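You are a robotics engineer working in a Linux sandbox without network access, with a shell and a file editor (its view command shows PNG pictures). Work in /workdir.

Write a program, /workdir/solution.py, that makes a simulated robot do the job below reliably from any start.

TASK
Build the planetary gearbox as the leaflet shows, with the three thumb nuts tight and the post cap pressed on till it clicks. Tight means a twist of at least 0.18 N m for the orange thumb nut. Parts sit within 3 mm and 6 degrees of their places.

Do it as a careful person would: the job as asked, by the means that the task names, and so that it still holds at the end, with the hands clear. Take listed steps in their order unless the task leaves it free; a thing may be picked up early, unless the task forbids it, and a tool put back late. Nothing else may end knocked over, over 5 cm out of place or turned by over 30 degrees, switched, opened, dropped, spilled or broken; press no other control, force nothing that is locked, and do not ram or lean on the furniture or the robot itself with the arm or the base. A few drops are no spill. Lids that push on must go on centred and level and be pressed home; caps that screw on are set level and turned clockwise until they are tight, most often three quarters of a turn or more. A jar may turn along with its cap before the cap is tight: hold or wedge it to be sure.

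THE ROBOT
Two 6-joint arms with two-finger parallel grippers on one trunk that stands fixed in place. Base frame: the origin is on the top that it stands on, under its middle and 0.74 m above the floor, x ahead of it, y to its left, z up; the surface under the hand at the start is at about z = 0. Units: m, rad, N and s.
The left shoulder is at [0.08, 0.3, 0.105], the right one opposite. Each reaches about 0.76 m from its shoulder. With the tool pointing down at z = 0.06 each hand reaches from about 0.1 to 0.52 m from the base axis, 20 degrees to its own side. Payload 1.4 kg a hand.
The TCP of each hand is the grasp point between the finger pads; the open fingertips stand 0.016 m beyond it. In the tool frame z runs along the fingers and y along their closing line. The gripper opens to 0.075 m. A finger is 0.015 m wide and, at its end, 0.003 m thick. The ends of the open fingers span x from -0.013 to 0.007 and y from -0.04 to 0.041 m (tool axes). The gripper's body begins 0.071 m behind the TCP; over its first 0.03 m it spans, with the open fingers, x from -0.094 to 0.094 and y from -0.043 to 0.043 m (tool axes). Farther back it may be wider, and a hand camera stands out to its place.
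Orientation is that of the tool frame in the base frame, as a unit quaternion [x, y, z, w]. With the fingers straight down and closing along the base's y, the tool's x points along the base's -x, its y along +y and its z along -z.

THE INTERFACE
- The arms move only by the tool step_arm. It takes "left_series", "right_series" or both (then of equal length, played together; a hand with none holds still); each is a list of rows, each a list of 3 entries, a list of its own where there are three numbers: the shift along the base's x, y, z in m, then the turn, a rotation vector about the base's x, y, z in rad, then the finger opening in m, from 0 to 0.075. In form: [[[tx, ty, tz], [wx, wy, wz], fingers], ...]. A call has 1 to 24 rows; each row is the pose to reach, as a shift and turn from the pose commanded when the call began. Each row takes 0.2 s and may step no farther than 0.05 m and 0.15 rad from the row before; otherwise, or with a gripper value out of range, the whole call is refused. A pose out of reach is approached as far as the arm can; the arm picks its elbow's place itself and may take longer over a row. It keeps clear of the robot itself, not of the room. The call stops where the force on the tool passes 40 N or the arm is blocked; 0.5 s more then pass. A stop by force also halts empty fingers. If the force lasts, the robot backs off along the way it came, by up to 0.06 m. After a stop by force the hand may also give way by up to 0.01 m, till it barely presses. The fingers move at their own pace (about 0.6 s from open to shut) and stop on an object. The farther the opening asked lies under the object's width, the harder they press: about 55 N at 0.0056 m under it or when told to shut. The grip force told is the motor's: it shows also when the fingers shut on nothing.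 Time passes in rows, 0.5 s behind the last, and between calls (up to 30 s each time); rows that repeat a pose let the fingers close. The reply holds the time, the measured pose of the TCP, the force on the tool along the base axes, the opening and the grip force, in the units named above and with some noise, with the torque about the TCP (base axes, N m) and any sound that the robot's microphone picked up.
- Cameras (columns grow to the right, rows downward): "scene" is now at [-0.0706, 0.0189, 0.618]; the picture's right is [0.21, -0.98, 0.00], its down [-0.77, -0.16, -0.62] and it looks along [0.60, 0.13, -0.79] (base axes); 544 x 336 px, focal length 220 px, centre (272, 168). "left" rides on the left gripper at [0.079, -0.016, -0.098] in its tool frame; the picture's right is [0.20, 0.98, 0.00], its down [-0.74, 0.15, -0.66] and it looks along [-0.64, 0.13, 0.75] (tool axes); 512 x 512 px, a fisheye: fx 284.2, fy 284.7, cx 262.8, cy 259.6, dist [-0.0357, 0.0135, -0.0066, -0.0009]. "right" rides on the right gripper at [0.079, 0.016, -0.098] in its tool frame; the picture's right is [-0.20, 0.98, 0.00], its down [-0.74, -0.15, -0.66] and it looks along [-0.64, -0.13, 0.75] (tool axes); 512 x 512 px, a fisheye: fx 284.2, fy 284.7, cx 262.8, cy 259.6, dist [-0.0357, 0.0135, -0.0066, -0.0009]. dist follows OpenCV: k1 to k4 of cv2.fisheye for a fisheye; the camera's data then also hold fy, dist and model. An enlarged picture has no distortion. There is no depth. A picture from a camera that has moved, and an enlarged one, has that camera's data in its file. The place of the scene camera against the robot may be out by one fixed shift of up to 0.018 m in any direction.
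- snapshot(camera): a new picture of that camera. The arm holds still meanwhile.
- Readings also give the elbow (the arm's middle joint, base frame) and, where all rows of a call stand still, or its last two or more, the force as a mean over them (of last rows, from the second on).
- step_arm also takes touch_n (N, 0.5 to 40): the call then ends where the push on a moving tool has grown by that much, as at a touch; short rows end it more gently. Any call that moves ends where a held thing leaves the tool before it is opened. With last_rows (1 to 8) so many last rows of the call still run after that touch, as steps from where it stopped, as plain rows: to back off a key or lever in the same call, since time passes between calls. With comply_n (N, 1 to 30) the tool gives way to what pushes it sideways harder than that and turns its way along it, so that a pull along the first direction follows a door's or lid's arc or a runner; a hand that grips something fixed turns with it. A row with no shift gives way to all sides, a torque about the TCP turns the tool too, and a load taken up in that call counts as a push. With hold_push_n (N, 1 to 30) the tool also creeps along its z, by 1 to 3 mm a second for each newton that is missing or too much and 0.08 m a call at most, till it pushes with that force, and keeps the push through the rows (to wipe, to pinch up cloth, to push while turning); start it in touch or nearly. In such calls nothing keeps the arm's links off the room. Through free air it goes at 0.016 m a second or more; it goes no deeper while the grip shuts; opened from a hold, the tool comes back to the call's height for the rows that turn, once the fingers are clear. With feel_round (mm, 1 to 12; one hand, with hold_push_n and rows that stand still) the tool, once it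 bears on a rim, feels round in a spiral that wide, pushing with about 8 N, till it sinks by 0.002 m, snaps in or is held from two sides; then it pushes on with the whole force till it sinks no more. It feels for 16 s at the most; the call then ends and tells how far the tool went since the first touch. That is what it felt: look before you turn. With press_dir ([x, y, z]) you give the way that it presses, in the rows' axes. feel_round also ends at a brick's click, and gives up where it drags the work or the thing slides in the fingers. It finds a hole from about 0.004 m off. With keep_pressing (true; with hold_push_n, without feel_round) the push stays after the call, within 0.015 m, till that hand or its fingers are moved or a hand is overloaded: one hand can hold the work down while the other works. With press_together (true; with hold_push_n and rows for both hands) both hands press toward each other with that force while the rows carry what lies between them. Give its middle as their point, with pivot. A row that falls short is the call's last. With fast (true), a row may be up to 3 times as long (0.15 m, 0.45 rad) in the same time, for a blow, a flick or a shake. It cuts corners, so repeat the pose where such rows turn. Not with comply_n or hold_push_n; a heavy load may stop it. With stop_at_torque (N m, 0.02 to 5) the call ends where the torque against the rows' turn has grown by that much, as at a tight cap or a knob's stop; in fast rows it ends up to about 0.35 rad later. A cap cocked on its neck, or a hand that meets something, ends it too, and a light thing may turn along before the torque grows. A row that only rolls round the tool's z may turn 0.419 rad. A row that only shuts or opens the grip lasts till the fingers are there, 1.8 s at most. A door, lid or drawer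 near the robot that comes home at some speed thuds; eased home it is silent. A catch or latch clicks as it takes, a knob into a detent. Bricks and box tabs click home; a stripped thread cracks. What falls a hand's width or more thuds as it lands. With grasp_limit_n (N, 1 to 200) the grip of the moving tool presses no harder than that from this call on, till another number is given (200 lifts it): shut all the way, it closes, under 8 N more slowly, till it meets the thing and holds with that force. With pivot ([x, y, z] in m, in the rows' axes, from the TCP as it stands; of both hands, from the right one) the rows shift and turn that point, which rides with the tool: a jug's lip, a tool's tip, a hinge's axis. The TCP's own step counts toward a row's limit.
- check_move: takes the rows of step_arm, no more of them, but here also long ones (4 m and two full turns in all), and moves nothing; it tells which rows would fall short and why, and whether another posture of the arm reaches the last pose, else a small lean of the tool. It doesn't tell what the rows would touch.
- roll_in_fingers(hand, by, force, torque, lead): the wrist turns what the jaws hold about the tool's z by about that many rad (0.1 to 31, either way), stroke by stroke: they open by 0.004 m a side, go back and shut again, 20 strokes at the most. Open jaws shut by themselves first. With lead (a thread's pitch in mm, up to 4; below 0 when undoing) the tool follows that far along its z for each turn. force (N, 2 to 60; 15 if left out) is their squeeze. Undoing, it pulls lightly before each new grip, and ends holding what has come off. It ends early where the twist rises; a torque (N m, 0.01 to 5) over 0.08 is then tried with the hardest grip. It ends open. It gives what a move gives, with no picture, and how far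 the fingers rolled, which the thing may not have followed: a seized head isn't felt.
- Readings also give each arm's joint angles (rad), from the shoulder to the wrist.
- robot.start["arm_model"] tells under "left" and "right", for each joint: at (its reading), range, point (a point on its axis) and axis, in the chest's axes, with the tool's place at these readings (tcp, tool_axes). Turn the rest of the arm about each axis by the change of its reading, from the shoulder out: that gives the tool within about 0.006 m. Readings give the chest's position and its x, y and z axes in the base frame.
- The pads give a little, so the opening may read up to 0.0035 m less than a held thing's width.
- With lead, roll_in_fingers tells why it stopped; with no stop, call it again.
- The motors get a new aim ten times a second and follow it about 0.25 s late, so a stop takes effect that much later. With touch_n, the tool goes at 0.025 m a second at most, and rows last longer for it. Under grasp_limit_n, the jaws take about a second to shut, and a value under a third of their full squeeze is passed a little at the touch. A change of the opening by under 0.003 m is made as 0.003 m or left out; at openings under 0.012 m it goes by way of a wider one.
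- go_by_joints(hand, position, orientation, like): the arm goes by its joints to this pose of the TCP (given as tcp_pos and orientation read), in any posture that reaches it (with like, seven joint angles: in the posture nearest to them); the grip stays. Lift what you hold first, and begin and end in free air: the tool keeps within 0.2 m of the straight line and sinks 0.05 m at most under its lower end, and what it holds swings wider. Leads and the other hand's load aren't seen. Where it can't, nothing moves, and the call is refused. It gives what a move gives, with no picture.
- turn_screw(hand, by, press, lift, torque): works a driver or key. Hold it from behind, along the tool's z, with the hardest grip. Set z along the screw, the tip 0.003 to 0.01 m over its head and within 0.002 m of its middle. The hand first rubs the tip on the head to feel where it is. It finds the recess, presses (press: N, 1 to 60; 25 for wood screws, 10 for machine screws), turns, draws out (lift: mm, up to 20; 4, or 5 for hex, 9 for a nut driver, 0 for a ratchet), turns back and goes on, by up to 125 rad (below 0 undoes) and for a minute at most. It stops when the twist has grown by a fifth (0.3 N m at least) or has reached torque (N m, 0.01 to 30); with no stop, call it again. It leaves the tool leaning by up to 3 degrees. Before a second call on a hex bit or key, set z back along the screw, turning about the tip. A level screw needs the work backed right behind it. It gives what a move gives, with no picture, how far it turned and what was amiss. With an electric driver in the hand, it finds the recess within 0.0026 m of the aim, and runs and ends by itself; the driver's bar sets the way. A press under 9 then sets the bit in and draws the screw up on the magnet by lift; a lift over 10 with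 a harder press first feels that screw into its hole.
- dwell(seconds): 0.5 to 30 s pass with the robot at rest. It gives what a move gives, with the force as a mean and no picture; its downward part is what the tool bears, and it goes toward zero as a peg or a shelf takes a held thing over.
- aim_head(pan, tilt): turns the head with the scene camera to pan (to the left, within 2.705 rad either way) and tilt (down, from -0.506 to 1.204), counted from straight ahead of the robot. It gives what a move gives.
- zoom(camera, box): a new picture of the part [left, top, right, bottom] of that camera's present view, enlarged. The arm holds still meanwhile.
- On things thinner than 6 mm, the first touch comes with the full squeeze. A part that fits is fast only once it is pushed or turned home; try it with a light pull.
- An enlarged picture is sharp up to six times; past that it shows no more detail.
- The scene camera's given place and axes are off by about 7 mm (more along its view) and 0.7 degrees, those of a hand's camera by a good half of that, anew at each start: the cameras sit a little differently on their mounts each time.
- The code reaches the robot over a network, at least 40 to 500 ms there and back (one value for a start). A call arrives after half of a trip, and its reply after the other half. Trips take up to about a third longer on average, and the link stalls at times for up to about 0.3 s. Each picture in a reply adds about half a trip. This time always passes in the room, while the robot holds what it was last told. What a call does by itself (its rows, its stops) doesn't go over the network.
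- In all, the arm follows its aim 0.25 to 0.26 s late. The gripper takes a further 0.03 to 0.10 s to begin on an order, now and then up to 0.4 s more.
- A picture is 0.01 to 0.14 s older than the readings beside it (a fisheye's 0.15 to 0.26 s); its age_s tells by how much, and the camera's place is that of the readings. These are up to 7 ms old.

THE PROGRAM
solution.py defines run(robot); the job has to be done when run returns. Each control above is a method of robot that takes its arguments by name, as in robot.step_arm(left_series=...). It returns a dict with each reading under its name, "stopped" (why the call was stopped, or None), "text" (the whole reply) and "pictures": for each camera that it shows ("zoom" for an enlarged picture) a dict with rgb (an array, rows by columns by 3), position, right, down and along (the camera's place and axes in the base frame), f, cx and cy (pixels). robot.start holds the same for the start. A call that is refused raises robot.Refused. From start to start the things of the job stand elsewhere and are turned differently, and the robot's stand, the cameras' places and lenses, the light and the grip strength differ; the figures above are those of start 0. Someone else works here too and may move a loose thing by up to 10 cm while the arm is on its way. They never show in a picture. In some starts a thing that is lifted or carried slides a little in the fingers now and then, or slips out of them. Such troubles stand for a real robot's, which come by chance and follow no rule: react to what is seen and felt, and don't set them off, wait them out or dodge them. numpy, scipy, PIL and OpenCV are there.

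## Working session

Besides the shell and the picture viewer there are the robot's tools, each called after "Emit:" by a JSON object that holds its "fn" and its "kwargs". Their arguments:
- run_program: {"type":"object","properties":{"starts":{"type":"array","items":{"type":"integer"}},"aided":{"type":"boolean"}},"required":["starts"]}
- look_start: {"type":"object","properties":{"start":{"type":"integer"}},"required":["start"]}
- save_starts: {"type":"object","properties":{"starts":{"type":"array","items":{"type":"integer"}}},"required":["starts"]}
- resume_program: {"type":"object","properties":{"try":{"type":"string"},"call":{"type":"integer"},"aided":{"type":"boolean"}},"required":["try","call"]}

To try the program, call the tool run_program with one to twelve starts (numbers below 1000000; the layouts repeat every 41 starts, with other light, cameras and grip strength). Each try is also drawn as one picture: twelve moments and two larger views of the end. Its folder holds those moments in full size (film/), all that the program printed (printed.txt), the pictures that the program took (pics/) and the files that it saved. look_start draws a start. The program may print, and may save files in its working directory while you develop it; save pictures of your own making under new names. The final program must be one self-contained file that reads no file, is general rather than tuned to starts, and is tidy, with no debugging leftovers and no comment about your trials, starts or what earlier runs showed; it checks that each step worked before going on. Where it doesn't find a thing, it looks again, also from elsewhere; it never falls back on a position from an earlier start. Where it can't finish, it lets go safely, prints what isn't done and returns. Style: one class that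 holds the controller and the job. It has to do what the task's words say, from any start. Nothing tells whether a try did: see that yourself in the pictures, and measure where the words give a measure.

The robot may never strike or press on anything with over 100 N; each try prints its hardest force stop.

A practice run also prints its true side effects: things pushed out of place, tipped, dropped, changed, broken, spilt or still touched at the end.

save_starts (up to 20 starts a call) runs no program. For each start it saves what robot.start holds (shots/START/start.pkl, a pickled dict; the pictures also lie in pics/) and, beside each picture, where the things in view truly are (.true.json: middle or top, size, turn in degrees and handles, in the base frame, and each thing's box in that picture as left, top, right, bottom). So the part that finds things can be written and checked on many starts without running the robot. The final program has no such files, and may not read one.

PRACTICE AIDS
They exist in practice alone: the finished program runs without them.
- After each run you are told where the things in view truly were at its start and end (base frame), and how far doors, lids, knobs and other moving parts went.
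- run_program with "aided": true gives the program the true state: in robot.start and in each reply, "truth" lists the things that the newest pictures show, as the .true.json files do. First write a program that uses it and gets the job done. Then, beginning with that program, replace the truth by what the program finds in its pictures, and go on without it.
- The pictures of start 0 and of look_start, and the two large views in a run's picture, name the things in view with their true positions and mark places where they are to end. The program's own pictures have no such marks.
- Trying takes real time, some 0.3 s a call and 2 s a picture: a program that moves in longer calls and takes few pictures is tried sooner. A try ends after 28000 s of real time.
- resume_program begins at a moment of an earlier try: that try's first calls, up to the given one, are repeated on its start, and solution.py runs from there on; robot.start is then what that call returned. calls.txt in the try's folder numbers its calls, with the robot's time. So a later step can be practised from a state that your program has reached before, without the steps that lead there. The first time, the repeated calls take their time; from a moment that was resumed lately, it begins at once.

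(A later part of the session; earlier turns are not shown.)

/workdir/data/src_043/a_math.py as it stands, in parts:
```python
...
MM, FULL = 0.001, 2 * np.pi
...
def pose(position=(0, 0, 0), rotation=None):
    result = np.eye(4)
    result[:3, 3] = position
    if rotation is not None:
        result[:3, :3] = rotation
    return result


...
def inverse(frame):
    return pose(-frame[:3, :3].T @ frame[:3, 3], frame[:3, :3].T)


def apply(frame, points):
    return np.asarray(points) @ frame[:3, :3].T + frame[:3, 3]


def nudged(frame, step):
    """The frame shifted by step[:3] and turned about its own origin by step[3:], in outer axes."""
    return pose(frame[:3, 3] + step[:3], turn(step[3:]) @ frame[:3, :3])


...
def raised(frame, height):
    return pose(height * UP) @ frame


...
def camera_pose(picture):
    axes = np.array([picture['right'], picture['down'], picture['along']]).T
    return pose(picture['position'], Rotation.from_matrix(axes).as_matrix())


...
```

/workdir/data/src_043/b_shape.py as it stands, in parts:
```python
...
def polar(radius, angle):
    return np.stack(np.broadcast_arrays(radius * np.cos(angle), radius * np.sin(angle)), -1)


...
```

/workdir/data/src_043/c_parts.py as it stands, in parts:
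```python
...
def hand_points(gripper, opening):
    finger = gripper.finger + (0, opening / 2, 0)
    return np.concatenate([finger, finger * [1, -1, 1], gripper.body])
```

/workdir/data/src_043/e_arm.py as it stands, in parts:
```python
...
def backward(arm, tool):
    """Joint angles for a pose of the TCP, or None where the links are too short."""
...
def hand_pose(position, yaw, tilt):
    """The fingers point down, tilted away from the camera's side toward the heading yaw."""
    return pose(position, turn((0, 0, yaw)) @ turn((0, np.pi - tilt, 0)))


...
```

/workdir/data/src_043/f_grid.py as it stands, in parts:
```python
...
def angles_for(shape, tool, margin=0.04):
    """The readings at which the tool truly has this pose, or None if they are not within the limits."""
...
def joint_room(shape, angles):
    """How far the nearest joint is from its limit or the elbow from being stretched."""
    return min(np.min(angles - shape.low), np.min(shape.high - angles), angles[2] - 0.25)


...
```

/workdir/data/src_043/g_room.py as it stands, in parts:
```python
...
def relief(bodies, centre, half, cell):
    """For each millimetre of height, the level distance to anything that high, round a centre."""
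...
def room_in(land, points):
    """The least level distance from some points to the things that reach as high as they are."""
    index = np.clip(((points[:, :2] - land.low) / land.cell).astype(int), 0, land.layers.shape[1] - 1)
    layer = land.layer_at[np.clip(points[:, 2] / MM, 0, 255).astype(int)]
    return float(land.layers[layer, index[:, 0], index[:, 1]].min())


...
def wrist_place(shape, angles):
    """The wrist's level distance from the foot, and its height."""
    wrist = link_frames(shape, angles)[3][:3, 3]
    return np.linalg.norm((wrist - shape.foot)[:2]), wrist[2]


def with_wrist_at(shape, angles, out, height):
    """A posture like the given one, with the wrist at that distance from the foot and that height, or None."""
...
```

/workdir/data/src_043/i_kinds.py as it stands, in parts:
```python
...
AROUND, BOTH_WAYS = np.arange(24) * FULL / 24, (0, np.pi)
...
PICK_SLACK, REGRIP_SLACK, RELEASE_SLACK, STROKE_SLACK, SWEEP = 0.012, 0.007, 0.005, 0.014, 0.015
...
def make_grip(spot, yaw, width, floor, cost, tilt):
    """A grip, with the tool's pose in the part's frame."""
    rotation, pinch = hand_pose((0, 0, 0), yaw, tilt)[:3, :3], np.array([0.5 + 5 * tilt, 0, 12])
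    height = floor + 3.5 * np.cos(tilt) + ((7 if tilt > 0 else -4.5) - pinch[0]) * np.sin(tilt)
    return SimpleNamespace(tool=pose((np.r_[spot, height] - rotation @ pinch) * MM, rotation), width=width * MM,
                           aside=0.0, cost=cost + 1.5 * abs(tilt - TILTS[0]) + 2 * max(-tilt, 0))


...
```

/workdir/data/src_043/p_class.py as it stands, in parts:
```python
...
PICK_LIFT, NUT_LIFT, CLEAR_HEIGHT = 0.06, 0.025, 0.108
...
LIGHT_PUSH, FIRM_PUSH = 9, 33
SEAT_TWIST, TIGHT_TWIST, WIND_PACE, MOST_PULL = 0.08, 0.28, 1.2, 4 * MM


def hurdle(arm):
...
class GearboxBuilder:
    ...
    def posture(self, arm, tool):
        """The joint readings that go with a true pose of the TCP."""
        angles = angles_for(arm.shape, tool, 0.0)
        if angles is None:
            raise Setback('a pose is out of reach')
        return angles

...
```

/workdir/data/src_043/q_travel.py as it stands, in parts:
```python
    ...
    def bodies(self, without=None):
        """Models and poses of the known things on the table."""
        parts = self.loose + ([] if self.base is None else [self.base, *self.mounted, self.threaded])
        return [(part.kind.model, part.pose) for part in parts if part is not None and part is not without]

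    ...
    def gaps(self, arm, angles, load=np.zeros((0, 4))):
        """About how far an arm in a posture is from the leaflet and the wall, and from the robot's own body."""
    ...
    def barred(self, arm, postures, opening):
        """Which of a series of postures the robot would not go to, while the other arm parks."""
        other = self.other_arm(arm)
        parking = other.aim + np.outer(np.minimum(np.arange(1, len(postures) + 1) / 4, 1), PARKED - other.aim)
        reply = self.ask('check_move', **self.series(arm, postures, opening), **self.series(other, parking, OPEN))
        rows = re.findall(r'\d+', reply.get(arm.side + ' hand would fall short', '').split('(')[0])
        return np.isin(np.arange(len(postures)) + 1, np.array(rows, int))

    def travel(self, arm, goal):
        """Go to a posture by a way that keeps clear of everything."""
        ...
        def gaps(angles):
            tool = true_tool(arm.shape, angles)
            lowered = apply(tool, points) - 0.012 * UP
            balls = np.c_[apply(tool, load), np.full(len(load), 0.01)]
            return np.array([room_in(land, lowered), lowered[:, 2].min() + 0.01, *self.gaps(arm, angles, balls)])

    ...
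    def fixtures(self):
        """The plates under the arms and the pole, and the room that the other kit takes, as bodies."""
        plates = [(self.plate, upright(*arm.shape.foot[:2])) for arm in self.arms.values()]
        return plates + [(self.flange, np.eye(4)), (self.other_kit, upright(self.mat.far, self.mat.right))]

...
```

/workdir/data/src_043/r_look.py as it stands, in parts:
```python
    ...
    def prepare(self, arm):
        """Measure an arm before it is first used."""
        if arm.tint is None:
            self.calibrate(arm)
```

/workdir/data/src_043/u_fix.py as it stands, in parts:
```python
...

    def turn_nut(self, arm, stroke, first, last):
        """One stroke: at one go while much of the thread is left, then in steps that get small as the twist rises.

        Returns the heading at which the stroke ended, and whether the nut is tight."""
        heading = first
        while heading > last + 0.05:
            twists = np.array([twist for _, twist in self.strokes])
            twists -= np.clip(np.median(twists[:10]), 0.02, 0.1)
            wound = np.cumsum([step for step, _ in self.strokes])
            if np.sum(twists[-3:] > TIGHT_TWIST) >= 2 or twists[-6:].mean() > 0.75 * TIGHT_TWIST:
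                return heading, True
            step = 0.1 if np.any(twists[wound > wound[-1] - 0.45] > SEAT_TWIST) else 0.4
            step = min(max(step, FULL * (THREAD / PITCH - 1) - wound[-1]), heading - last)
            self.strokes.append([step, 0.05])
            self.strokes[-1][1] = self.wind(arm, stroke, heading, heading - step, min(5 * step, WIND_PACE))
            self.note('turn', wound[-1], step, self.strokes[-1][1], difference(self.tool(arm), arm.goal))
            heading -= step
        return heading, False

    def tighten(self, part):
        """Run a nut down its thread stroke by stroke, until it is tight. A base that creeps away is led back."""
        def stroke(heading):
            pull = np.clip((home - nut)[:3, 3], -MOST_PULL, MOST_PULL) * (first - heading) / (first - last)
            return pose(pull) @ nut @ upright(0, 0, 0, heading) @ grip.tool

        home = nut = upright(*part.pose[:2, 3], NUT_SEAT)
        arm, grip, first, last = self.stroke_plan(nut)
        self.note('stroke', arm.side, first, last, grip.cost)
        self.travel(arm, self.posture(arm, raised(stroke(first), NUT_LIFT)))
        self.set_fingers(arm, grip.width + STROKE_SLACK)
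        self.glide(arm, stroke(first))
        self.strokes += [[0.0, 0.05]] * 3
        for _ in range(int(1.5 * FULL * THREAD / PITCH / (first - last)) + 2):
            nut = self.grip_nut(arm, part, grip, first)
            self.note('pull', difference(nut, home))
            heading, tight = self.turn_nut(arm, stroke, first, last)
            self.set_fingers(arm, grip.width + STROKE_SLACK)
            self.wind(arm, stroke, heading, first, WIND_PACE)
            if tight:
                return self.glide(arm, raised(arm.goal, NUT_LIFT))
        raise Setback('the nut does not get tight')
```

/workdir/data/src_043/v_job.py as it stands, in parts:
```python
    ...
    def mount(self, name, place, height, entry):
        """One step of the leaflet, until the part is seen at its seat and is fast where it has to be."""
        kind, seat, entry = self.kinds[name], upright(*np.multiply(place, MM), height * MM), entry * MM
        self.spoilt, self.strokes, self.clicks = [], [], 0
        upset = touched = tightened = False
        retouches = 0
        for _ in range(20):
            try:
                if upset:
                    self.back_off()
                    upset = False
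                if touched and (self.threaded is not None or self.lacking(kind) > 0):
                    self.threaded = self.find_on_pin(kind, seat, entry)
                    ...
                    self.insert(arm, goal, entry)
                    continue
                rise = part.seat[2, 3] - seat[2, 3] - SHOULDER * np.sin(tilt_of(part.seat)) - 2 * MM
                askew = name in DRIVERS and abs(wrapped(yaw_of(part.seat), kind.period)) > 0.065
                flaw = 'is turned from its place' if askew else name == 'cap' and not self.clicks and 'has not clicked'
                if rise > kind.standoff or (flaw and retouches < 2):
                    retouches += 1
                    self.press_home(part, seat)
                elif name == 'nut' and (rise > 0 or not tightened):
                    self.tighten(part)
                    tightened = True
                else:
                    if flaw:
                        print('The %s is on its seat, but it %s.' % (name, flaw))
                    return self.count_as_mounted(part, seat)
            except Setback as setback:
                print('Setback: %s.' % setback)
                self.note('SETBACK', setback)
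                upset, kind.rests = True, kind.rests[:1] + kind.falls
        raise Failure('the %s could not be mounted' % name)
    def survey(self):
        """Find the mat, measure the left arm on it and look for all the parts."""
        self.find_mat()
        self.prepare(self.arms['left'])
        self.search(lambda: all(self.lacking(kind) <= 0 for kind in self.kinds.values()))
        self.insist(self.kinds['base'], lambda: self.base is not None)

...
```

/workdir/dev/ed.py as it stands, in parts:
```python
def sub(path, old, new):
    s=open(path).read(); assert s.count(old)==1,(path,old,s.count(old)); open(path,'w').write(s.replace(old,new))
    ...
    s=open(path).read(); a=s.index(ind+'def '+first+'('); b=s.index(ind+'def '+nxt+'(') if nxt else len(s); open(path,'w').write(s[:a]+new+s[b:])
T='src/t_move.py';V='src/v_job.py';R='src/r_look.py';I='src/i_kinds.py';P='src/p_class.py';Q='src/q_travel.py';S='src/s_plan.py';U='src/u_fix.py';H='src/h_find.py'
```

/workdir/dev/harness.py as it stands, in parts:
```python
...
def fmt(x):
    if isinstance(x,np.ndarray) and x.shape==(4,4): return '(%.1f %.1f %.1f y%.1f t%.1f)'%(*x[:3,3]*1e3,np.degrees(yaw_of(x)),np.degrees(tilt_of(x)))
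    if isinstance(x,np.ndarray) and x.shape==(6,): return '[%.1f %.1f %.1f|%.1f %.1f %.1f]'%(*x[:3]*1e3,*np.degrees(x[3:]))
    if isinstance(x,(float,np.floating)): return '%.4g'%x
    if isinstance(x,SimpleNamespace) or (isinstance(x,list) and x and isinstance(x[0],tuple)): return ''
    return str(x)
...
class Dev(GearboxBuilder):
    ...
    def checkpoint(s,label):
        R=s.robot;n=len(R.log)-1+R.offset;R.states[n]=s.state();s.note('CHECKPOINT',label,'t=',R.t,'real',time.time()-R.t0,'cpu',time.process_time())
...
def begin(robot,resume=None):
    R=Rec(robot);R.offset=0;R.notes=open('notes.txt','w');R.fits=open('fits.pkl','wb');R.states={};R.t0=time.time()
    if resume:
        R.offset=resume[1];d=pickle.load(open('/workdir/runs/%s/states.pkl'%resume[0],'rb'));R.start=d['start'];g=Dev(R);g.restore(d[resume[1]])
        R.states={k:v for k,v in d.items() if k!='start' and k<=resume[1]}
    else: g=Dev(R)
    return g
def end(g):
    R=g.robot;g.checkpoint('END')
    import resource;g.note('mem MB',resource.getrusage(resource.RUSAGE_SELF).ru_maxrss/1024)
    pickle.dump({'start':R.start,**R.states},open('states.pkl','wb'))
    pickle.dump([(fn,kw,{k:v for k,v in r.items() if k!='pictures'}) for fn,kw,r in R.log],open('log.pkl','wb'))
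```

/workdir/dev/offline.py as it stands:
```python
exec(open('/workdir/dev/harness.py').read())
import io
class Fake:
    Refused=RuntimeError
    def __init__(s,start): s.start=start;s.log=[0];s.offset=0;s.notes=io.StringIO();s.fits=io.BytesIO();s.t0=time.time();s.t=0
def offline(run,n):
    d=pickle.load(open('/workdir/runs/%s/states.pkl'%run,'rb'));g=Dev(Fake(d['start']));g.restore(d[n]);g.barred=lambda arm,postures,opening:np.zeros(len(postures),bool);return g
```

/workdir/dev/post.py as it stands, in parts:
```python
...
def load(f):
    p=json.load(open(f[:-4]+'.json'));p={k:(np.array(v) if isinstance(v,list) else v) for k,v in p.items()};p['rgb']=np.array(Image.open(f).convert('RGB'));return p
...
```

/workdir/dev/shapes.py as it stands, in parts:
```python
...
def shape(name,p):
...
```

```bash
cd /workdir; cat > dev/seq.py <<'EOF'
# compact list of a run's calls with the tool pose at each saved picture
exec(open('/workdir/dev/offline.py').read())
import json,glob,sys,itertools
d=sys.argv[1];calls=[l.split() for l in open(d+'/calls.txt')]
start=pickle.load(open('shots/0/start.pkl','rb'));g=Dev(Fake(start))
pics=sorted(glob.glob(d+'/pics/*.json'),key=lambda f:int(f.split('/')[-1].split('_')[0]))[3:]
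ab={'step_arm':'s','check_move':'c','dwell':'d','zoom':'Z','snapshot':'P','aim_head':'h'}
out='';k=0;line=[]
for c in calls:
    line.append(ab.get(c[3],c[3]))
    if c[3]=='snapshot':
        f=pics[k];p=json.load(open(f));p={a:(np.array(v) if isinstance(v,list) else v) for a,v in p.items()}
        side='right' if 'right' in f else 'left';tool=camera_pose(p)@inverse(g.arms[side].nominal.camera)
        print(c[0],c[1],''.join(a+(str(n) if n>1 else '') for a,n in ((a,len(list(b))) for a,b in itertools.groupby(line))),f.split('/')[-1],fmt(tool));line=[]
    k+=c[3] in('snapshot','zoom')
print(''.join(a+(str(n) if n>1 else '') for a,n in ((a,len(list(b))) for a,b in itertools.groupby(line))))
EOF
for s in 29 30 32; do echo == $s; python dev/seq.py runs/044_start$s | tail -n +14 | cut -c1-420; done; grep -v "step_arm$\|check_move$\|dwell$\|zoom$\|snapshot$" runs/044_start32/calls.txt
```

```text
== 29
49 74.5 sdP 059_left.json (296.4 294.5 162.0 y-172.2 t171.4)
60 82.5 Z7csdP 071_left.json (166.2 -59.1 185.2 y150.2 t167.8)
72 89.1 Z8csdP 084_left.json (379.1 -41.3 167.7 y-21.6 t153.8)
75 93.9 sdP 088_left.json (436.5 285.1 165.8 y69.9 t170.6)
94 100.7 Zc14sdZP 108_left.json (281.2 356.7 79.4 y13.2 t170.6)
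188 168.3 cs10dZ2s5dZ2s27dZ2c38sdZP 211_left.json (140.9 175.8 79.9 y0.2 t171.4)
246 229.6 cs9csdZ2s5dZ2s28dZ2sdZP 274_left.json (414.5 237.9 109.7 y-5.5 t171.0)
394 302.6 s10dZ2s5dZ2s2dZ2s27dZ2c88sdZP 427_left.json (162.0 10.3 94.4 y-68.8 t170.5)
440 355.9 s10dZ2s5dZ2s18dZ2sdZP 476_left.json (518.8 186.1 94.4 y2.4 t145.2)
485 408.5 s10dZ2s5dZ2s17dZ2sdZP 524_left.json (542.9 354.0 92.3 y-48.7 t145.3)
535 468.1 s10dZ2s5dZ2s2dZ2s17dZ2sdZP 577_left.json (331.7 -75.1 112.3 y-91.6 t161.4)
593 532.5 s10dZ2s5dZ2s2dZ2s25dZ2sdZP 637_left.json (366.4 -181.4 87.0 y-46.9 t144.6)
832 618.6 s10dZ2s5dZ2s2dZ2s2dZ2s10dZ2s2dZ2s15dZ2c168sdZP 879_left.json (63.8 -79.1 88.9 y-16.5 t171.7)
1104 906.8 cs9c2sdZ2s5dZ2s11dZ2s3dZs8dZs7dZs9dZs7dZs8dZs7dZs7dZs9dZs16dZs13dZ2c112s2dZP 1158_left.json (187.3 -207.4 93.0 y-83.9 t152.8)
1288 1190.7 cs10dZ2s5dZ2s11dZ2s3dZs8dZs7dZs8dZs7dZs8dZs7dZs7dZs11dZs15dZs16dZ2c24sdZP 1347_left.json (265.9 -244.2 89.9 y-66.2 t143.9)
1481 1503.9 s9csdZ2s5dZ2s10dZ2s10dZ2s3dZs10dZs9dZs9dZs8dZs8dZs10dZs9dZs10dZs10dZs16dZs19dP 1545_left.json (354.1 15.9 139.0 y-122.4 t169.9)
1507 1544.1 dZ2s4dZs10dZ2s2dP 1571_right.json (241.5 -192.4 179.3 y62.5 t159.9)
1510 1548.4 sdP 1574_right.json (246.0 -213.5 157.9 y-58.6 t151.6)
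1514 1552.9 csdP 1579_right.json (115.3 -114.3 165.3 y13.5 t152.5)
1518 1556.5 csdP 1583_right.json (161.2 62.9 193.5 y57.3 t150.3)
1521 1561.3 sdP 1586_right.json (219.6 -51.4 174.8 y97.2 t174.3)
1525 1564.9 csdP 1590_right.json (119.4 82.9 181.0 y53.6 t158.4)
1529 1569.1 csdP 1594_right.json (407.2 -28.5 199.8 y25.3 t156.5)
1533 1574.7 csdP 1598_right.json (182.0 148.0 161.8 y78.0 t158.9)
1537 1579.5 csdP 1602_right.json (486.0 -135.5 173.0 y36.3 t156.9)
1540 1583.0 sdP 1605_right.json (318.2 -168.0 173.9 y85.7 t161.7)
1543 1586.3 sdP 1608_right.json (194.2 -112.7 172.4 y44.4 t169.0)
1546 1590.4 sdP 1611_right.json (249.9 -263.6 170.6 y51.7 t145.5)
1550 1598.0 sdZP 1615_right.json (476.5 -1.0 83.1 y89.6 t151.7)
1761 1668.0 s10dZ2s5dZ2s12dZ2c169scsdZP 1827_left.json (96.7 1.5 83.7 y-60.3 t170.8)
cs9c2sdZ2s5dZ2s13dZ2s
== 30
46 82.9 sdP 057_left.json (357.5 331.1 159.9 y-113.2 t178.2)
53 90.6 Z4sdP 065_left.json (233.2 5.9 174.0 y-167.0 t171.0)
67 102.7 Z10sdZP 081_left.json (309.2 -13.8 81.6 y-53.6 t162.8)
184 237.4 s10dZ2s5dZ2s10dZ2s2dZ2s10dZ2s10dZ2s10dZ2s28dZ2c4sdZP 213_left.json (253.0 136.0 81.2 y-70.4 t162.6)
238 306.2 s10dZ2s5dZ2s26dZ2sdZP 272_left.json (434.8 296.6 110.7 y15.3 t145.8)
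290 372.4 s10dZ2s5dZ2s24dZ2sdZP 328_left.json (329.9 104.1 96.0 y-43.5 t153.8)
337 432.6 s10dZ2s5dZ2s18dZ2csdZP 377_left.json (307.7 202.9 93.8 y-28.6 t153.9)
440 504.9 s10dZ2s5dZ2s17dZ2c58sdZP 483_left.json (231.8 339.3 94.3 y52.5 t153.9)
673 608.0 s10dZ2s5dZ2s17dZ2c188sdZP 720_left.json (98.8 25.3 109.7 y-164.2 t153.8)
735 684.0 cs9cs2dZ2s5dZ2s2dZ2s26dZ2sdZP 784_left.json (441.1 -101.9 84.5 y-65.2 t144.8)
784 743.1 s10dZ2s5dZ2s2dZ2s16dZ2sdZP 835_left.json (312.9 -120.0 85.1 y-72.1 t153.2)
982 1094.9 s10dZ2s5dZ2s12dZ2s3dZs5dZs5dZs5dZs5dZs5dZs5dZs5dZs8dZs5dZs8dZs7dZs5dZs5dZs8dZs10dZs11dZs10dZs9dP 1040_left.json (462.9 -7.8 91.7 y26.5 t145.6)
1017 1137.4 sdZ2s3dZs8dZ2c11sdZP 1076_left.json (241.9 -63.8 84.8 y-96.8 t154.0)
1287 1542.2 s10dZ2s5dZ2s2dZ2s11dZ2s3dZs5dZs6dZs5dZs8dZs8dZs8dZs5dZs5dZs5dZs5dZs5dZs5dZs5dZs6dZs10dZs13dZs13dZs14dZs9dZ2c42sdZP 1352_left.json (232.2 -205.9 82.3 y-73.3 t154.4)
1461 1850.8 s9csdZ2s5dZ2s11dZ2s3dZs8dZs9dZs10dZs7dZs8dZs10dZs9dZs10dZs10dZs14dZs16dP 1529_left.json (416.0 102.6 88.6 y-125.8 t170.3)
1490 1897.5 sdZ2s4dZs11dZ2s2dZP 1559_left.json (436.3 192.0 82.0 y-112.0 t154.6)
1709 2006.4 s11dZ2s5dZ2s10dZ2s14dZ2c163sdZP 1779_left.json (135.4 164.5 81.1 y-22.9 t163.3)
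cs10dZ2s5dZ2s2dZ2s2dZ2s2dZ2s17dZ2s
== 32
45 71.5 sdP 055_left.json (270.9 319.0 158.3 y126.0 t174.3)
55 79.2 Z7sdP 066_left.json (234.0 2.0 175.2 y-169.6 t169.7)
66 87.7 Z7sdZP 078_left.json (517.1 208.2 80.4 y-27.8 t144.9)
122 153.3 s10dZ2s5dZ2s28dZ2sdZP 144_left.json (273.0 461.5 74.4 y106.7 t145.0)
174 218.8 s11dZ2s5dZ2s23dZ2sdZP 202_left.json (470.3 404.2 110.2 y69.2 t169.1)
241 295.2 s11dZ2s5dZ2s2dZ2s2dZ2s28dZ2sdZP 274_left.json (372.5 277.8 91.2 y17.0 t169.3)
290 350.3 s10dZ2s5dZ2s17dZ2c4sdZP 326_left.json (259.6 -13.5 98.5 y-79.4 t169.1)
353 410.9 s10dZ2s5dZ2s2dZ2s16dZ2c14sdZP 392_left.json (297.8 335.0 91.9 y29.4 t169.7)
424 470.7 s10dZ2s5dZ2s18dZ2c25sdZP 466_left.json (283.0 277.7 105.8 y19.7 t170.0)
480 534.0 s10dZ2s5dZ2s28dZ2sdZP 524_left.json (436.8 -22.1 86.2 y-77.4 t160.7)
573 600.4 s10dZ2s5dZ2s2dZ2s2dZ2s15dZ2c40sdZP 620_left.json (200.6 108.5 85.0 y-69.4 t168.5)
733 885.5 s10dZ2s5dZ2s2dZ2s10dZ2s3dZs8dZs7dZs7dZs7dZs7dZs8dZs7dZs9dZs15dZs15dZ2s2dZP 787_left.json (328.7 -164.4 95.1 y-84.7 t151.7)
888 1154.6 s10dZ2s5dZ2s2dZ2s11dZ2s3dZs7dZs8dZs7dZs7dZs7dZs8dZs8dZs8dZs14dZs16dP 947_left.json (421.9 108.1 91.0 y-113.8 t171.6)
1016 1208.9 s2dZ2s3dZs8dZ2c102s2dZP 1076_left.json (152.4 -116.9 92.7 y-94.9 t168.8)
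1179 1496.1 s10dZ2s5dZ2s11dZ2s3dZs10dZs8dZs8dZs8dZs8dZs7dZs7dZs11dZs17dZs14dZ2sdZP 1243_left.json (293.7 -81.5 86.0 y-4.8 t171.8)
1219 1545.0 s11dZ2s5dZ2s11dZ2sdZP 1283_left.json (333.8 -28.3 87.2 y-95.7 t170.4)
s10dZ2s5dZ2s14dZ2s
3 10.4 s aim_head
```

```bash
cd /workdir; python - <<'EOF'
import pickle,glob,re
for f in sorted(glob.glob('runs/0[234]*/log.pkl')):
    try: L=pickle.load(open(f,'rb'))
    except Exception as e: continue
    for i,e in enumerate(L):
        try: t=e[2].get('text','')
        except Exception: continue
        if 'as far as the arm can' in t and e[0]=='step_arm':
            print(f,i,[l for l in t.split('\n') if 'as far as' in l][0][:420], e[2].get('left_joint angles'))
EOF
python - <<'EOF'
exec(open('/workdir/dev/offline.py').read())
import json
np.set_printoptions(precision=3)
start=pickle.load(open('shots/0/start.pkl','rb'));g=Dev(Fake(start));a=g.arms['left'];print(a.nominal.low,a.nominal.high)
for f in ['runs/044_start29/pics/1545_left.json','runs/044_start30/pics/1529_left.json','runs/044_start30/pics/1040_left.json','runs/044_start32/pics/947_left.json']:
    p=json.load(open(f));p={k:(np.array(v) if isinstance(v,list) else v) for k,v in p.items()}
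    print(f,backward(a.nominal,camera_pose(p)@inverse(a.nominal.camera)))
EOF
grep -n "def angles_for" -A22 src/*.py; grep -n "def joint_room" -A4 src/*.py
```

```text
runs/037_start19/log.pkl 854 right hand out of reach, approached as far as the arm can: row 5 (row 5: the arm would meet the robot's body; short by 0.008 m and 0.017 rad) [0.0, -0.503, 0.0, 1.497, 0.649, 1.566, 0.002]
[-3.019 -1.536 -0.205 -1.296 -1.536 -2.059] [2.583 2.059 2.814 1.776 1.536 2.059]
runs/044_start29/pics/1545_left.json [-0.803  0.556  0.794  1.762  0.174  1.473]
runs/044_start30/pics/1529_left.json [-0.543  0.537  1.026  1.59   0.17   1.621]
runs/044_start30/pics/1040_left.json [-0.76   0.887  0.465  1.6   -0.573 -1.297]
runs/044_start32/pics/947_left.json [-0.532  0.51   1.059  1.58   0.146  1.794]
src/f_grid.py:169:def angles_for(shape, tool, margin=0.04):
src/f_grid.py-170-    """The readings at which the tool truly has this pose, or None if they are not within the limits."""
src/f_grid.py-171-    angles = backward(shape, inverse(shape.stand) @ tool)
src/f_grid.py-172-    if angles is None:
src/f_grid.py-173-        return None
src/f_grid.py-174-    angles = (angles - shape.offset) / shape.gain
src/f_grid.py-175-    return angles if joint_room(shape, angles) > margin else None
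src/f_grid.py-176-
src/f_grid.py-177-
src/f_grid.py-178-def joint_room(shape, angles):
src/f_grid.py-179-    """How far the nearest joint is from its limit or the elbow from being stretched."""
src/f_grid.py-180-    return min(np.min(angles - shape.low), np.min(shape.high - angles), angles[2] - 0.25)
src/f_grid.py-181-
src/f_grid.py-182-
src/f_grid.py-183-def fit_errors(arm, sightings, errors):
src/f_grid.py-184-    """Errors that explain pairs of readings and camera poses by the grid, and the median miss in mm."""
src/f_grid.py-185-    def misses(scaled, period=GRID_PITCH * GRID_BOLD):
src/f_grid.py-186-        shape = corrected(arm, scaled * ERROR_DOUBT)
src/f_grid.py-187-        back = inverse(shape.camera)
src/f_grid.py-188-        steps = np.array([difference(seen @ back, true_tool(shape, angles)) for angles, seen in sightings])
src/f_grid.py-189-        if period:
src/f_grid.py-190-            steps[:, :2] = wrapped(steps[:, :2], period)
src/f_grid.py-191-        return steps
src/f_grid.py:178:def joint_room(shape, angles):
src/f_grid.py-179-    """How far the nearest joint is from its limit or the elbow from being stretched."""
src/f_grid.py-180-    return min(np.min(angles - shape.low), np.min(shape.high - angles), angles[2] - 0.25)
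src/f_grid.py-181-
src/f_grid.py-182-
```

```bash
cd /workdir; for a in "29 1444 1482" "30 1428 1462" "32 855 889" "32 715 735"; do set -- $a; echo "== $a"; awk -v a=$2 -v b=$3 '{if($1>=a&&$1<=b) printf "%s:%.1f ", substr($4,1,1), $2-p; p=$2}' runs/044_start$1/calls.txt; echo; done
```

```text
== 29 1444 1482
s:1.0 s:1.0 s:1.8 s:1.8 s:1.8 s:1.8 s:1.8 s:1.8 s:1.8 s:1.9 s:1.8 s:1.6 s:1.4 s:5.4 s:2.0 d:1.1 z:0.1 s:1.1 s:1.0 s:1.0 s:1.9 s:1.8 s:1.8 s:1.9 s:1.8 s:1.8 s:1.8 s:1.6 s:1.6 s:1.6 s:1.6 s:1.6 s:1.6 s:1.4 s:2.4 s:1.2 d:1.1 s:0.1 d:1.2 
== 30 1428 1462
s:1.3 s:1.2 s:1.9 s:1.9 s:2.0 s:1.9 s:1.9 s:2.0 s:1.9 s:1.9 s:2.0 s:1.1 s:5.5 s:1.7 d:1.2 z:0.3 s:1.3 s:1.1 s:1.1 s:1.9 s:2.0 s:1.9 s:2.0 s:1.9 s:1.9 s:1.9 s:2.0 s:1.7 s:1.7 s:1.8 s:1.5 s:1.1 d:1.2 s:0.2 s:2.9 
== 32 855 889
s:1.1 s:1.0 s:2.5 s:1.8 s:2.0 s:1.8 s:1.8 s:2.1 s:1.8 s:1.8 s:1.9 s:1.0 s:5.4 s:2.0 d:1.1 z:0.1 s:1.2 s:1.1 s:1.0 s:1.8 s:1.9 s:1.8 s:2.0 s:1.8 s:1.8 s:1.9 s:1.8 s:1.8 s:1.7 s:1.6 s:1.4 s:1.2 d:1.1 s:0.1 s:5.8 
== 32 715 735
s:1.8 s:1.9 s:1.6 s:1.6 s:1.6 s:1.7 s:1.6 s:1.0 s:4.5 s:1.8 s:1.0 d:1.1 z:0.1 z:0.3 s:6.2 s:1.7 d:1.1 z:0.1 s:0.3 s:1.2 s:2.1 
```

```bash
cd /workdir; python - <<'EOF'
exec(open('dev/ed.py').read())
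f='src/u_fix.py'
sub(f,'''    def turn_nut(self, arm, stroke, first, last):''','''    def twists(self):
        """The twist after each step at the present nut, less that of the free thread."""
        twists = np.array([twist for _, twist in self.strokes])
        return twists - np.clip(np.median(twists[:10]), 0.02, 0.1)

    def nut_is_tight(self):
        """Whether the last steps met a high twist, or a lasting one."""
        twists = self.twists()
        return np.sum(twists[-3:] > TIGHT_TWIST) >= 2 or twists[-6:].mean() > 0.75 * TIGHT_TWIST

    def turn_nut(self, arm, stroke, first, last):''')
sub(f,'''        Returns the heading at which the stroke ended, and whether the nut is tight."""
        heading = first
        while heading > last + 0.05:
            twists = np.array([twist for _, twist in self.strokes])
            twists -= np.clip(np.median(twists[:10]), 0.02, 0.1)
            wound = np.cumsum([step for step, _ in self.strokes])
            if np.sum(twists[-3:] > TIGHT_TWIST) >= 2 or twists[-6:].mean() > 0.75 * TIGHT_TWIST:
                return heading, True
            step = 0.1 if np.any(twists[wound > wound[-1] - 0.45] > SEAT_TWIST) else 0.4
''','''        Returns the heading at which the stroke ended."""
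        heading = first
        while heading > last + 0.05 and not self.nut_is_tight():
            wound = np.cumsum([step for step, _ in self.strokes])
            step = 0.1 if np.any(self.twists()[wound > wound[-1] - 0.45] > SEAT_TWIST) else 0.4
''')
sub(f,"        return heading, False\n","        return heading\n")
sub(f,"heading, tight = self.turn_nut(","heading = self.turn_nut(")
sub(f,"            if tight:\n","            if self.nut_is_tight():\n")
sub(f,"        self.strokes += [[0.0, 0.05]] * 3\n","        self.strokes += [IDLE_STEP] * 2\n")
sub(f,"self.strokes.append([step, 0.05])","self.strokes.append([step, IDLE_STEP[1]])")
f='src/v_job.py'
sub(f,"self.spoilt, self.strokes, self.clicks = [], [], 0","self.spoilt, self.strokes, self.clicks = [], [IDLE_STEP], 0")
sub(f,"upset = touched = tightened = False","upset = touched = False")
sub(f,'''(rise > 0 or not tightened):
                    self.tighten(part)
                    tightened = True
''','''(rise > 0 or not self.nut_is_tight()):
                    self.tighten(part)
''')
sub('src/p_class.py',"0.08, 0.28, 1.2, 4 * MM\n","0.08, 0.28, 1.2, 4 * MM\nIDLE_STEP = (0.0, 0.05)  # A step at a nut is its angle and the twist met; this one stands for a free thread.\n")
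EOF
sed -n 44,100p src/u_fix.py
cat > solution.py <<'EOF'
exec(open('/workdir/dev/harness.py').read())
def run(robot):
    g=begin(robot)
    try:
        g.survey();g.prepare(g.arms['right']);g.checkpoint('probe')
        arm=g.arms['right'];print(g.mat,g.inset,arm.shape.foot,[(p.kind.name,fmt(p.pose)) for p in g.loose])
        nuts=[p for p in g.loose if p.kind.name=='nut'];part=min(nuts,key=lambda p:p.pose[1,3])
        print('read pose',fmt(inverse(arm.shape.stand)@part.pose))
        g.travel(arm,g.posture(arm,hand_pose((0.3,-0.3,0.17),0,0.15)))
        land=relief(g.bodies()+g.fixtures(),part.pose[:3,3],0.2,MM)
        for tilt in (0.45,0.3,0.15,0,-0.15,-0.3,-0.45,-0.6,-0.78):
            for yaw in AROUND:
                grip=make_grip((0,0),yaw,25.5,5.5,0,tilt);tool=part.pose@grip.tool;op=grip.width+PICK_SLACK
                P=[angles_for(arm.shape,raised(tool,h),0.0) for h in (0,PICK_LIFT)]
                if P[0] is None or P[1] is None: continue
                pts=apply(tool,hand_points(g.gripper,op));own=min(g.gaps(arm,a)[1] for a in P)
                if own<-0.045: continue
                shifts=[np.r_[polar(play,way),-play/2,0,0,0] for play in (3*MM,7*MM) for way in AROUND[::4]]
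                around=[angles_for(arm.shape,nudged(tool,s),-0.1) for s in shifts]
                outside=with_wrist_at(arm.shape,P[1],max(0.26,wrist_place(arm.shape,P[1])[0]),0.33)
                if outside is None or any(a is None for a in around): print(tilt,round(np.degrees(yaw)),'no outside');continue
                b=g.barred(arm,[*np.linspace(arm.aim,outside,6)[1:],P[1],P[0],*around],op)
                print(tilt,round(np.degrees(yaw)),'jr %.2f room %.1f own %.0f'%(min(joint_room(arm.shape,a) for a in P),1e3*room_in(land,pts),1e3*own),''.join('x' if v else '.' for v in b),g.robot.log[-1][2].get('right hand would fall short','')[-110:])
    finally: end(g)
EOF
```

```text
            raise Setback('the nut is not on its stud')
        return nut

    def twists(self):
        """The twist after each step at the present nut, less that of the free thread."""
        twists = np.array([twist for _, twist in self.strokes])
        return twists - np.clip(np.median(twists[:10]), 0.02, 0.1)

    def nut_is_tight(self):
        """Whether the last steps met a high twist, or a lasting one."""
        twists = self.twists()
        return np.sum(twists[-3:] > TIGHT_TWIST) >= 2 or twists[-6:].mean() > 0.75 * TIGHT_TWIST

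    def turn_nut(self, arm, stroke, first, last):
        """One stroke: at one go while much of the thread is left, then in steps that get small as the twist rises.

        Returns the heading at which the stroke ended."""
        heading = first
        while heading > last + 0.05 and not self.nut_is_tight():
            wound = np.cumsum([step for step, _ in self.strokes])
            step = 0.1 if np.any(self.twists()[wound > wound[-1] - 0.45] > SEAT_TWIST) else 0.4
            step = min(max(step, FULL * (THREAD / PITCH - 1) - wound[-1]), heading - last)
            self.strokes.append([step, IDLE_STEP[1]])
            self.strokes[-1][1] = self.wind(arm, stroke, heading, heading - step, min(5 * step, WIND_PACE))
            self.note('turn', wound[-1], step, self.strokes[-1][1], difference(self.tool(arm), arm.goal))
            heading -= step
        return heading

    def tighten(self, part):
        """Run a nut down its thread stroke by stroke, until it is tight. A base that creeps away is led back."""
        def stroke(heading):
            pull = np.clip((home - nut)[:3, 3], -MOST_PULL, MOST_PULL) * (first - heading) / (first - last)
            return pose(pull) @ nut @ upright(0, 0, 0, heading) @ grip.tool

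        home = nut = upright(*part.pose[:2, 3], NUT_SEAT)
        arm, grip, first, last = self.stroke_plan(nut)
        self.note('stroke', arm.side, first, last, grip.cost)
        self.travel(arm, self.posture(arm, raised(stroke(first), NUT_LIFT)))
        self.set_fingers(arm, grip.width + STROKE_SLACK)
        self.glide(arm, stroke(first))
        self.strokes += [IDLE_STEP] * 2
        for _ in range(int(1.5 * FULL * THREAD / PITCH / (first - last)) + 2):
            nut = self.grip_nut(arm, part, grip, first)
            self.note('pull', difference(nut, home))
            heading = self.turn_nut(arm, stroke, first, last)
            self.set_fingers(arm, grip.width + STROKE_SLACK)
            self.wind(arm, stroke, heading, first, WIND_PACE)
            if self.nut_is_tight():
                return self.glide(arm, raised(arm.goal, NUT_LIFT))
        raise Setback('the nut does not get tight')
```

Emit:
{"fn": "run_program", "kwargs": {"starts": [36], "aided": true}}

```text
start 36: the program ran to its end; ended at 196 s after 260 calls; force stops 0; side effects: none; picture: runs/045_start36/film.png
truly, at the start (base frame, m): gearbox base middle [0.34, 0.047, 0.045], turned -122.0 degrees; sealed bearing middle [0.254, -0.178, 0.005], turned 101.0 degrees; planet carrier middle [0.112, 0.121, 0.016], turned -116.0 degrees; ring gear middle [0.449, 0.349, 0.024], turned -85.0 degrees; planet gear middle [0.216, 0.211, 0.014], turned 118.0 degrees; planet gear middle [0.33, 0.218, 0.014], turned -161.0 degrees; planet gear middle [0.454, 0.195, 0.014], turned -104.0 degrees; sun gear middle [0.181, -0.195, 0.025], turned 134.0 degrees; three-armed cover middle [0.414, -0.165, 0.004], turned 13.0 degrees; hand crank middle [0.537, -0.236, 0.018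], turned -26.0 degrees; orange thumb nut middle [0.04, -0.114, 0.008], turned -121.0 degrees; orange thumb nut middle [0.295, -0.249, 0.008], turned -170.0 degrees; post cap middle [0.483, 0.008, 0.008], turned -11.0 degrees; driver module middle [0.395, -0.383, 0.019], turned -90.0 degrees; driver module middle [0.345, -0.383, 0.019], turned -90.0 degrees; driver module middle [0.295, -0.383, 0.019], turned -90.0 degrees
truly, at the end (base frame, m): gearbox base middle [0.34, 0.047, 0.045], turned -122.0 degrees; sealed bearing middle [0.254, -0.178, 0.005], turned 101.0 degrees; planet carrier middle [0.112, 0.121, 0.016], turned -116.0 degrees; ring gear middle [0.449, 0.349, 0.024], turned -85.0 degrees; planet gear middle [0.216, 0.211, 0.014], turned 118.0 degrees; planet gear middle [0.33, 0.218, 0.014], turned -161.0 degrees; planet gear middle [0.454, 0.195, 0.014], turned -104.0 degrees; sun gear middle [0.181, -0.195, 0.025], turned 134.0 degrees; three-armed cover middle [0.414, -0.165, 0.004], turned 13.0 degrees; hand crank middle [0.537, -0.236, 0.018], turned -26.0 degrees; orange thumb nut middle [0.142, -0.351, 0.008], turned -76.0 degrees; orange thumb nut middle [0.04, -0.114, 0.008], turned -121.0 degrees; orange thumb nut middle [0.295, -0.249, 0.008], turned -170.0 degrees; post cap middle [0.483, 0.008, 0.008], turned -11.0 degrees; driver module middle [0.295, -0.383, 0.019], turned -90.0 degrees; driver module middle [0.345, -0.383, 0.019], turned -90.0 degrees
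es the last pose)
-0.6 315 jr 0.02 room -0.5 own 12 .....x.............  end (1 is at the shoulder); short by 0.073 m and 0.349 rad; another posture of the arm reaches the last pose)
-0.6 330 jr 0.02 room -0.5 own 3 .....x.............  end (1 is at the shoulder); short by 0.072 m and 0.349 rad; another posture of the arm reaches the last pose)
-0.6 345 jr 0.02 room -0.5 own -4 .....x.............  end (1 is at the shoulder); short by 0.063 m and 0.314 rad; another posture of the arm reaches the last pose)
-0.78 30 jr 0.01 room -0.5 own -0 .....x............. s end (1 is at the shoulder); short by 0.11 m and 0.576 rad; another posture of the arm reaches the last pose)
-0.78 45 jr 0.04 room -0.5 own 4 .....x.............  end (1 is at the shoulder); short by 0.101 m and 0.489 rad; another posture of the arm reaches the last pose)
-0.78 60 jr 0.07 room -0.5 own 8 .....xxxxxxxxxxxxxx would meet the robot's body; short by 0.015 m and 0.052 rad; another posture of the arm reaches the last pose)
-0.78 75 jr 0.10 room 2.5 own -11 .....xxxxxxxxxxxxxx eaches the last pose from here; it does with the tool turned by [-0.244, 0.07, 0.017] rad about the base axes)
-0.78 90 jr 0.10 room -0.5 own -30 .....xxxxxxxxxxxxxx ches the last pose from here; it does with the tool turned by [-0.401, 0.244, -0.227] rad about the base axes)
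-0.78 195 jr 0.04 room -0.5 own -44 .....xxxxxxxxxxxxxx  end (1 is at the shoulder); short by 0.087 m and 0.297 rad; no clear posture reaches the last pose from here)
-0.78 210 jr 0.09 room -0.5 own -32 .....xxxxxxxxxxxxxx would meet the robot's body; short by 0.058 m and 0.192 rad; no clear posture reaches the last pose from here)
-0.78 225 jr 0.10 room -0.5 own -29 .....xxxxxxxxxxxxxx  would meet the robot's body; short by 0.04 m and 0.157 rad; no clear posture reaches the last pose from here)
-0.78 240 jr 0.09 room -0.5 own -15 .....xxxxxxxxxxxxxx  end (1 is at the shoulder); short by 0.117 m and 0.524 rad; no clear posture reaches the last pose from here)
-0.78 255 jr 0.06 room -0.5 own 1 .....xxxxxxxxxxxxxx eaches the last pose from here; it does with the tool turned by [0.087, 0.349, 0.384] rad about the base axes)
-0.78 270 jr 0.03 room -0.5 own 9 .....xxxxxxxxxxxxxx  reaches the last pose from here; it does with the tool turned by [0.0, 0.175, 0.192] rad about the base axes)
-0.78 285 jr 0.00 room -0.5 own 17 .....xxxxxxxx..xxx.  end (1 is at the shoulder); short by 0.108 m and 0.628 rad; another posture of the arm reaches the last pose)
```

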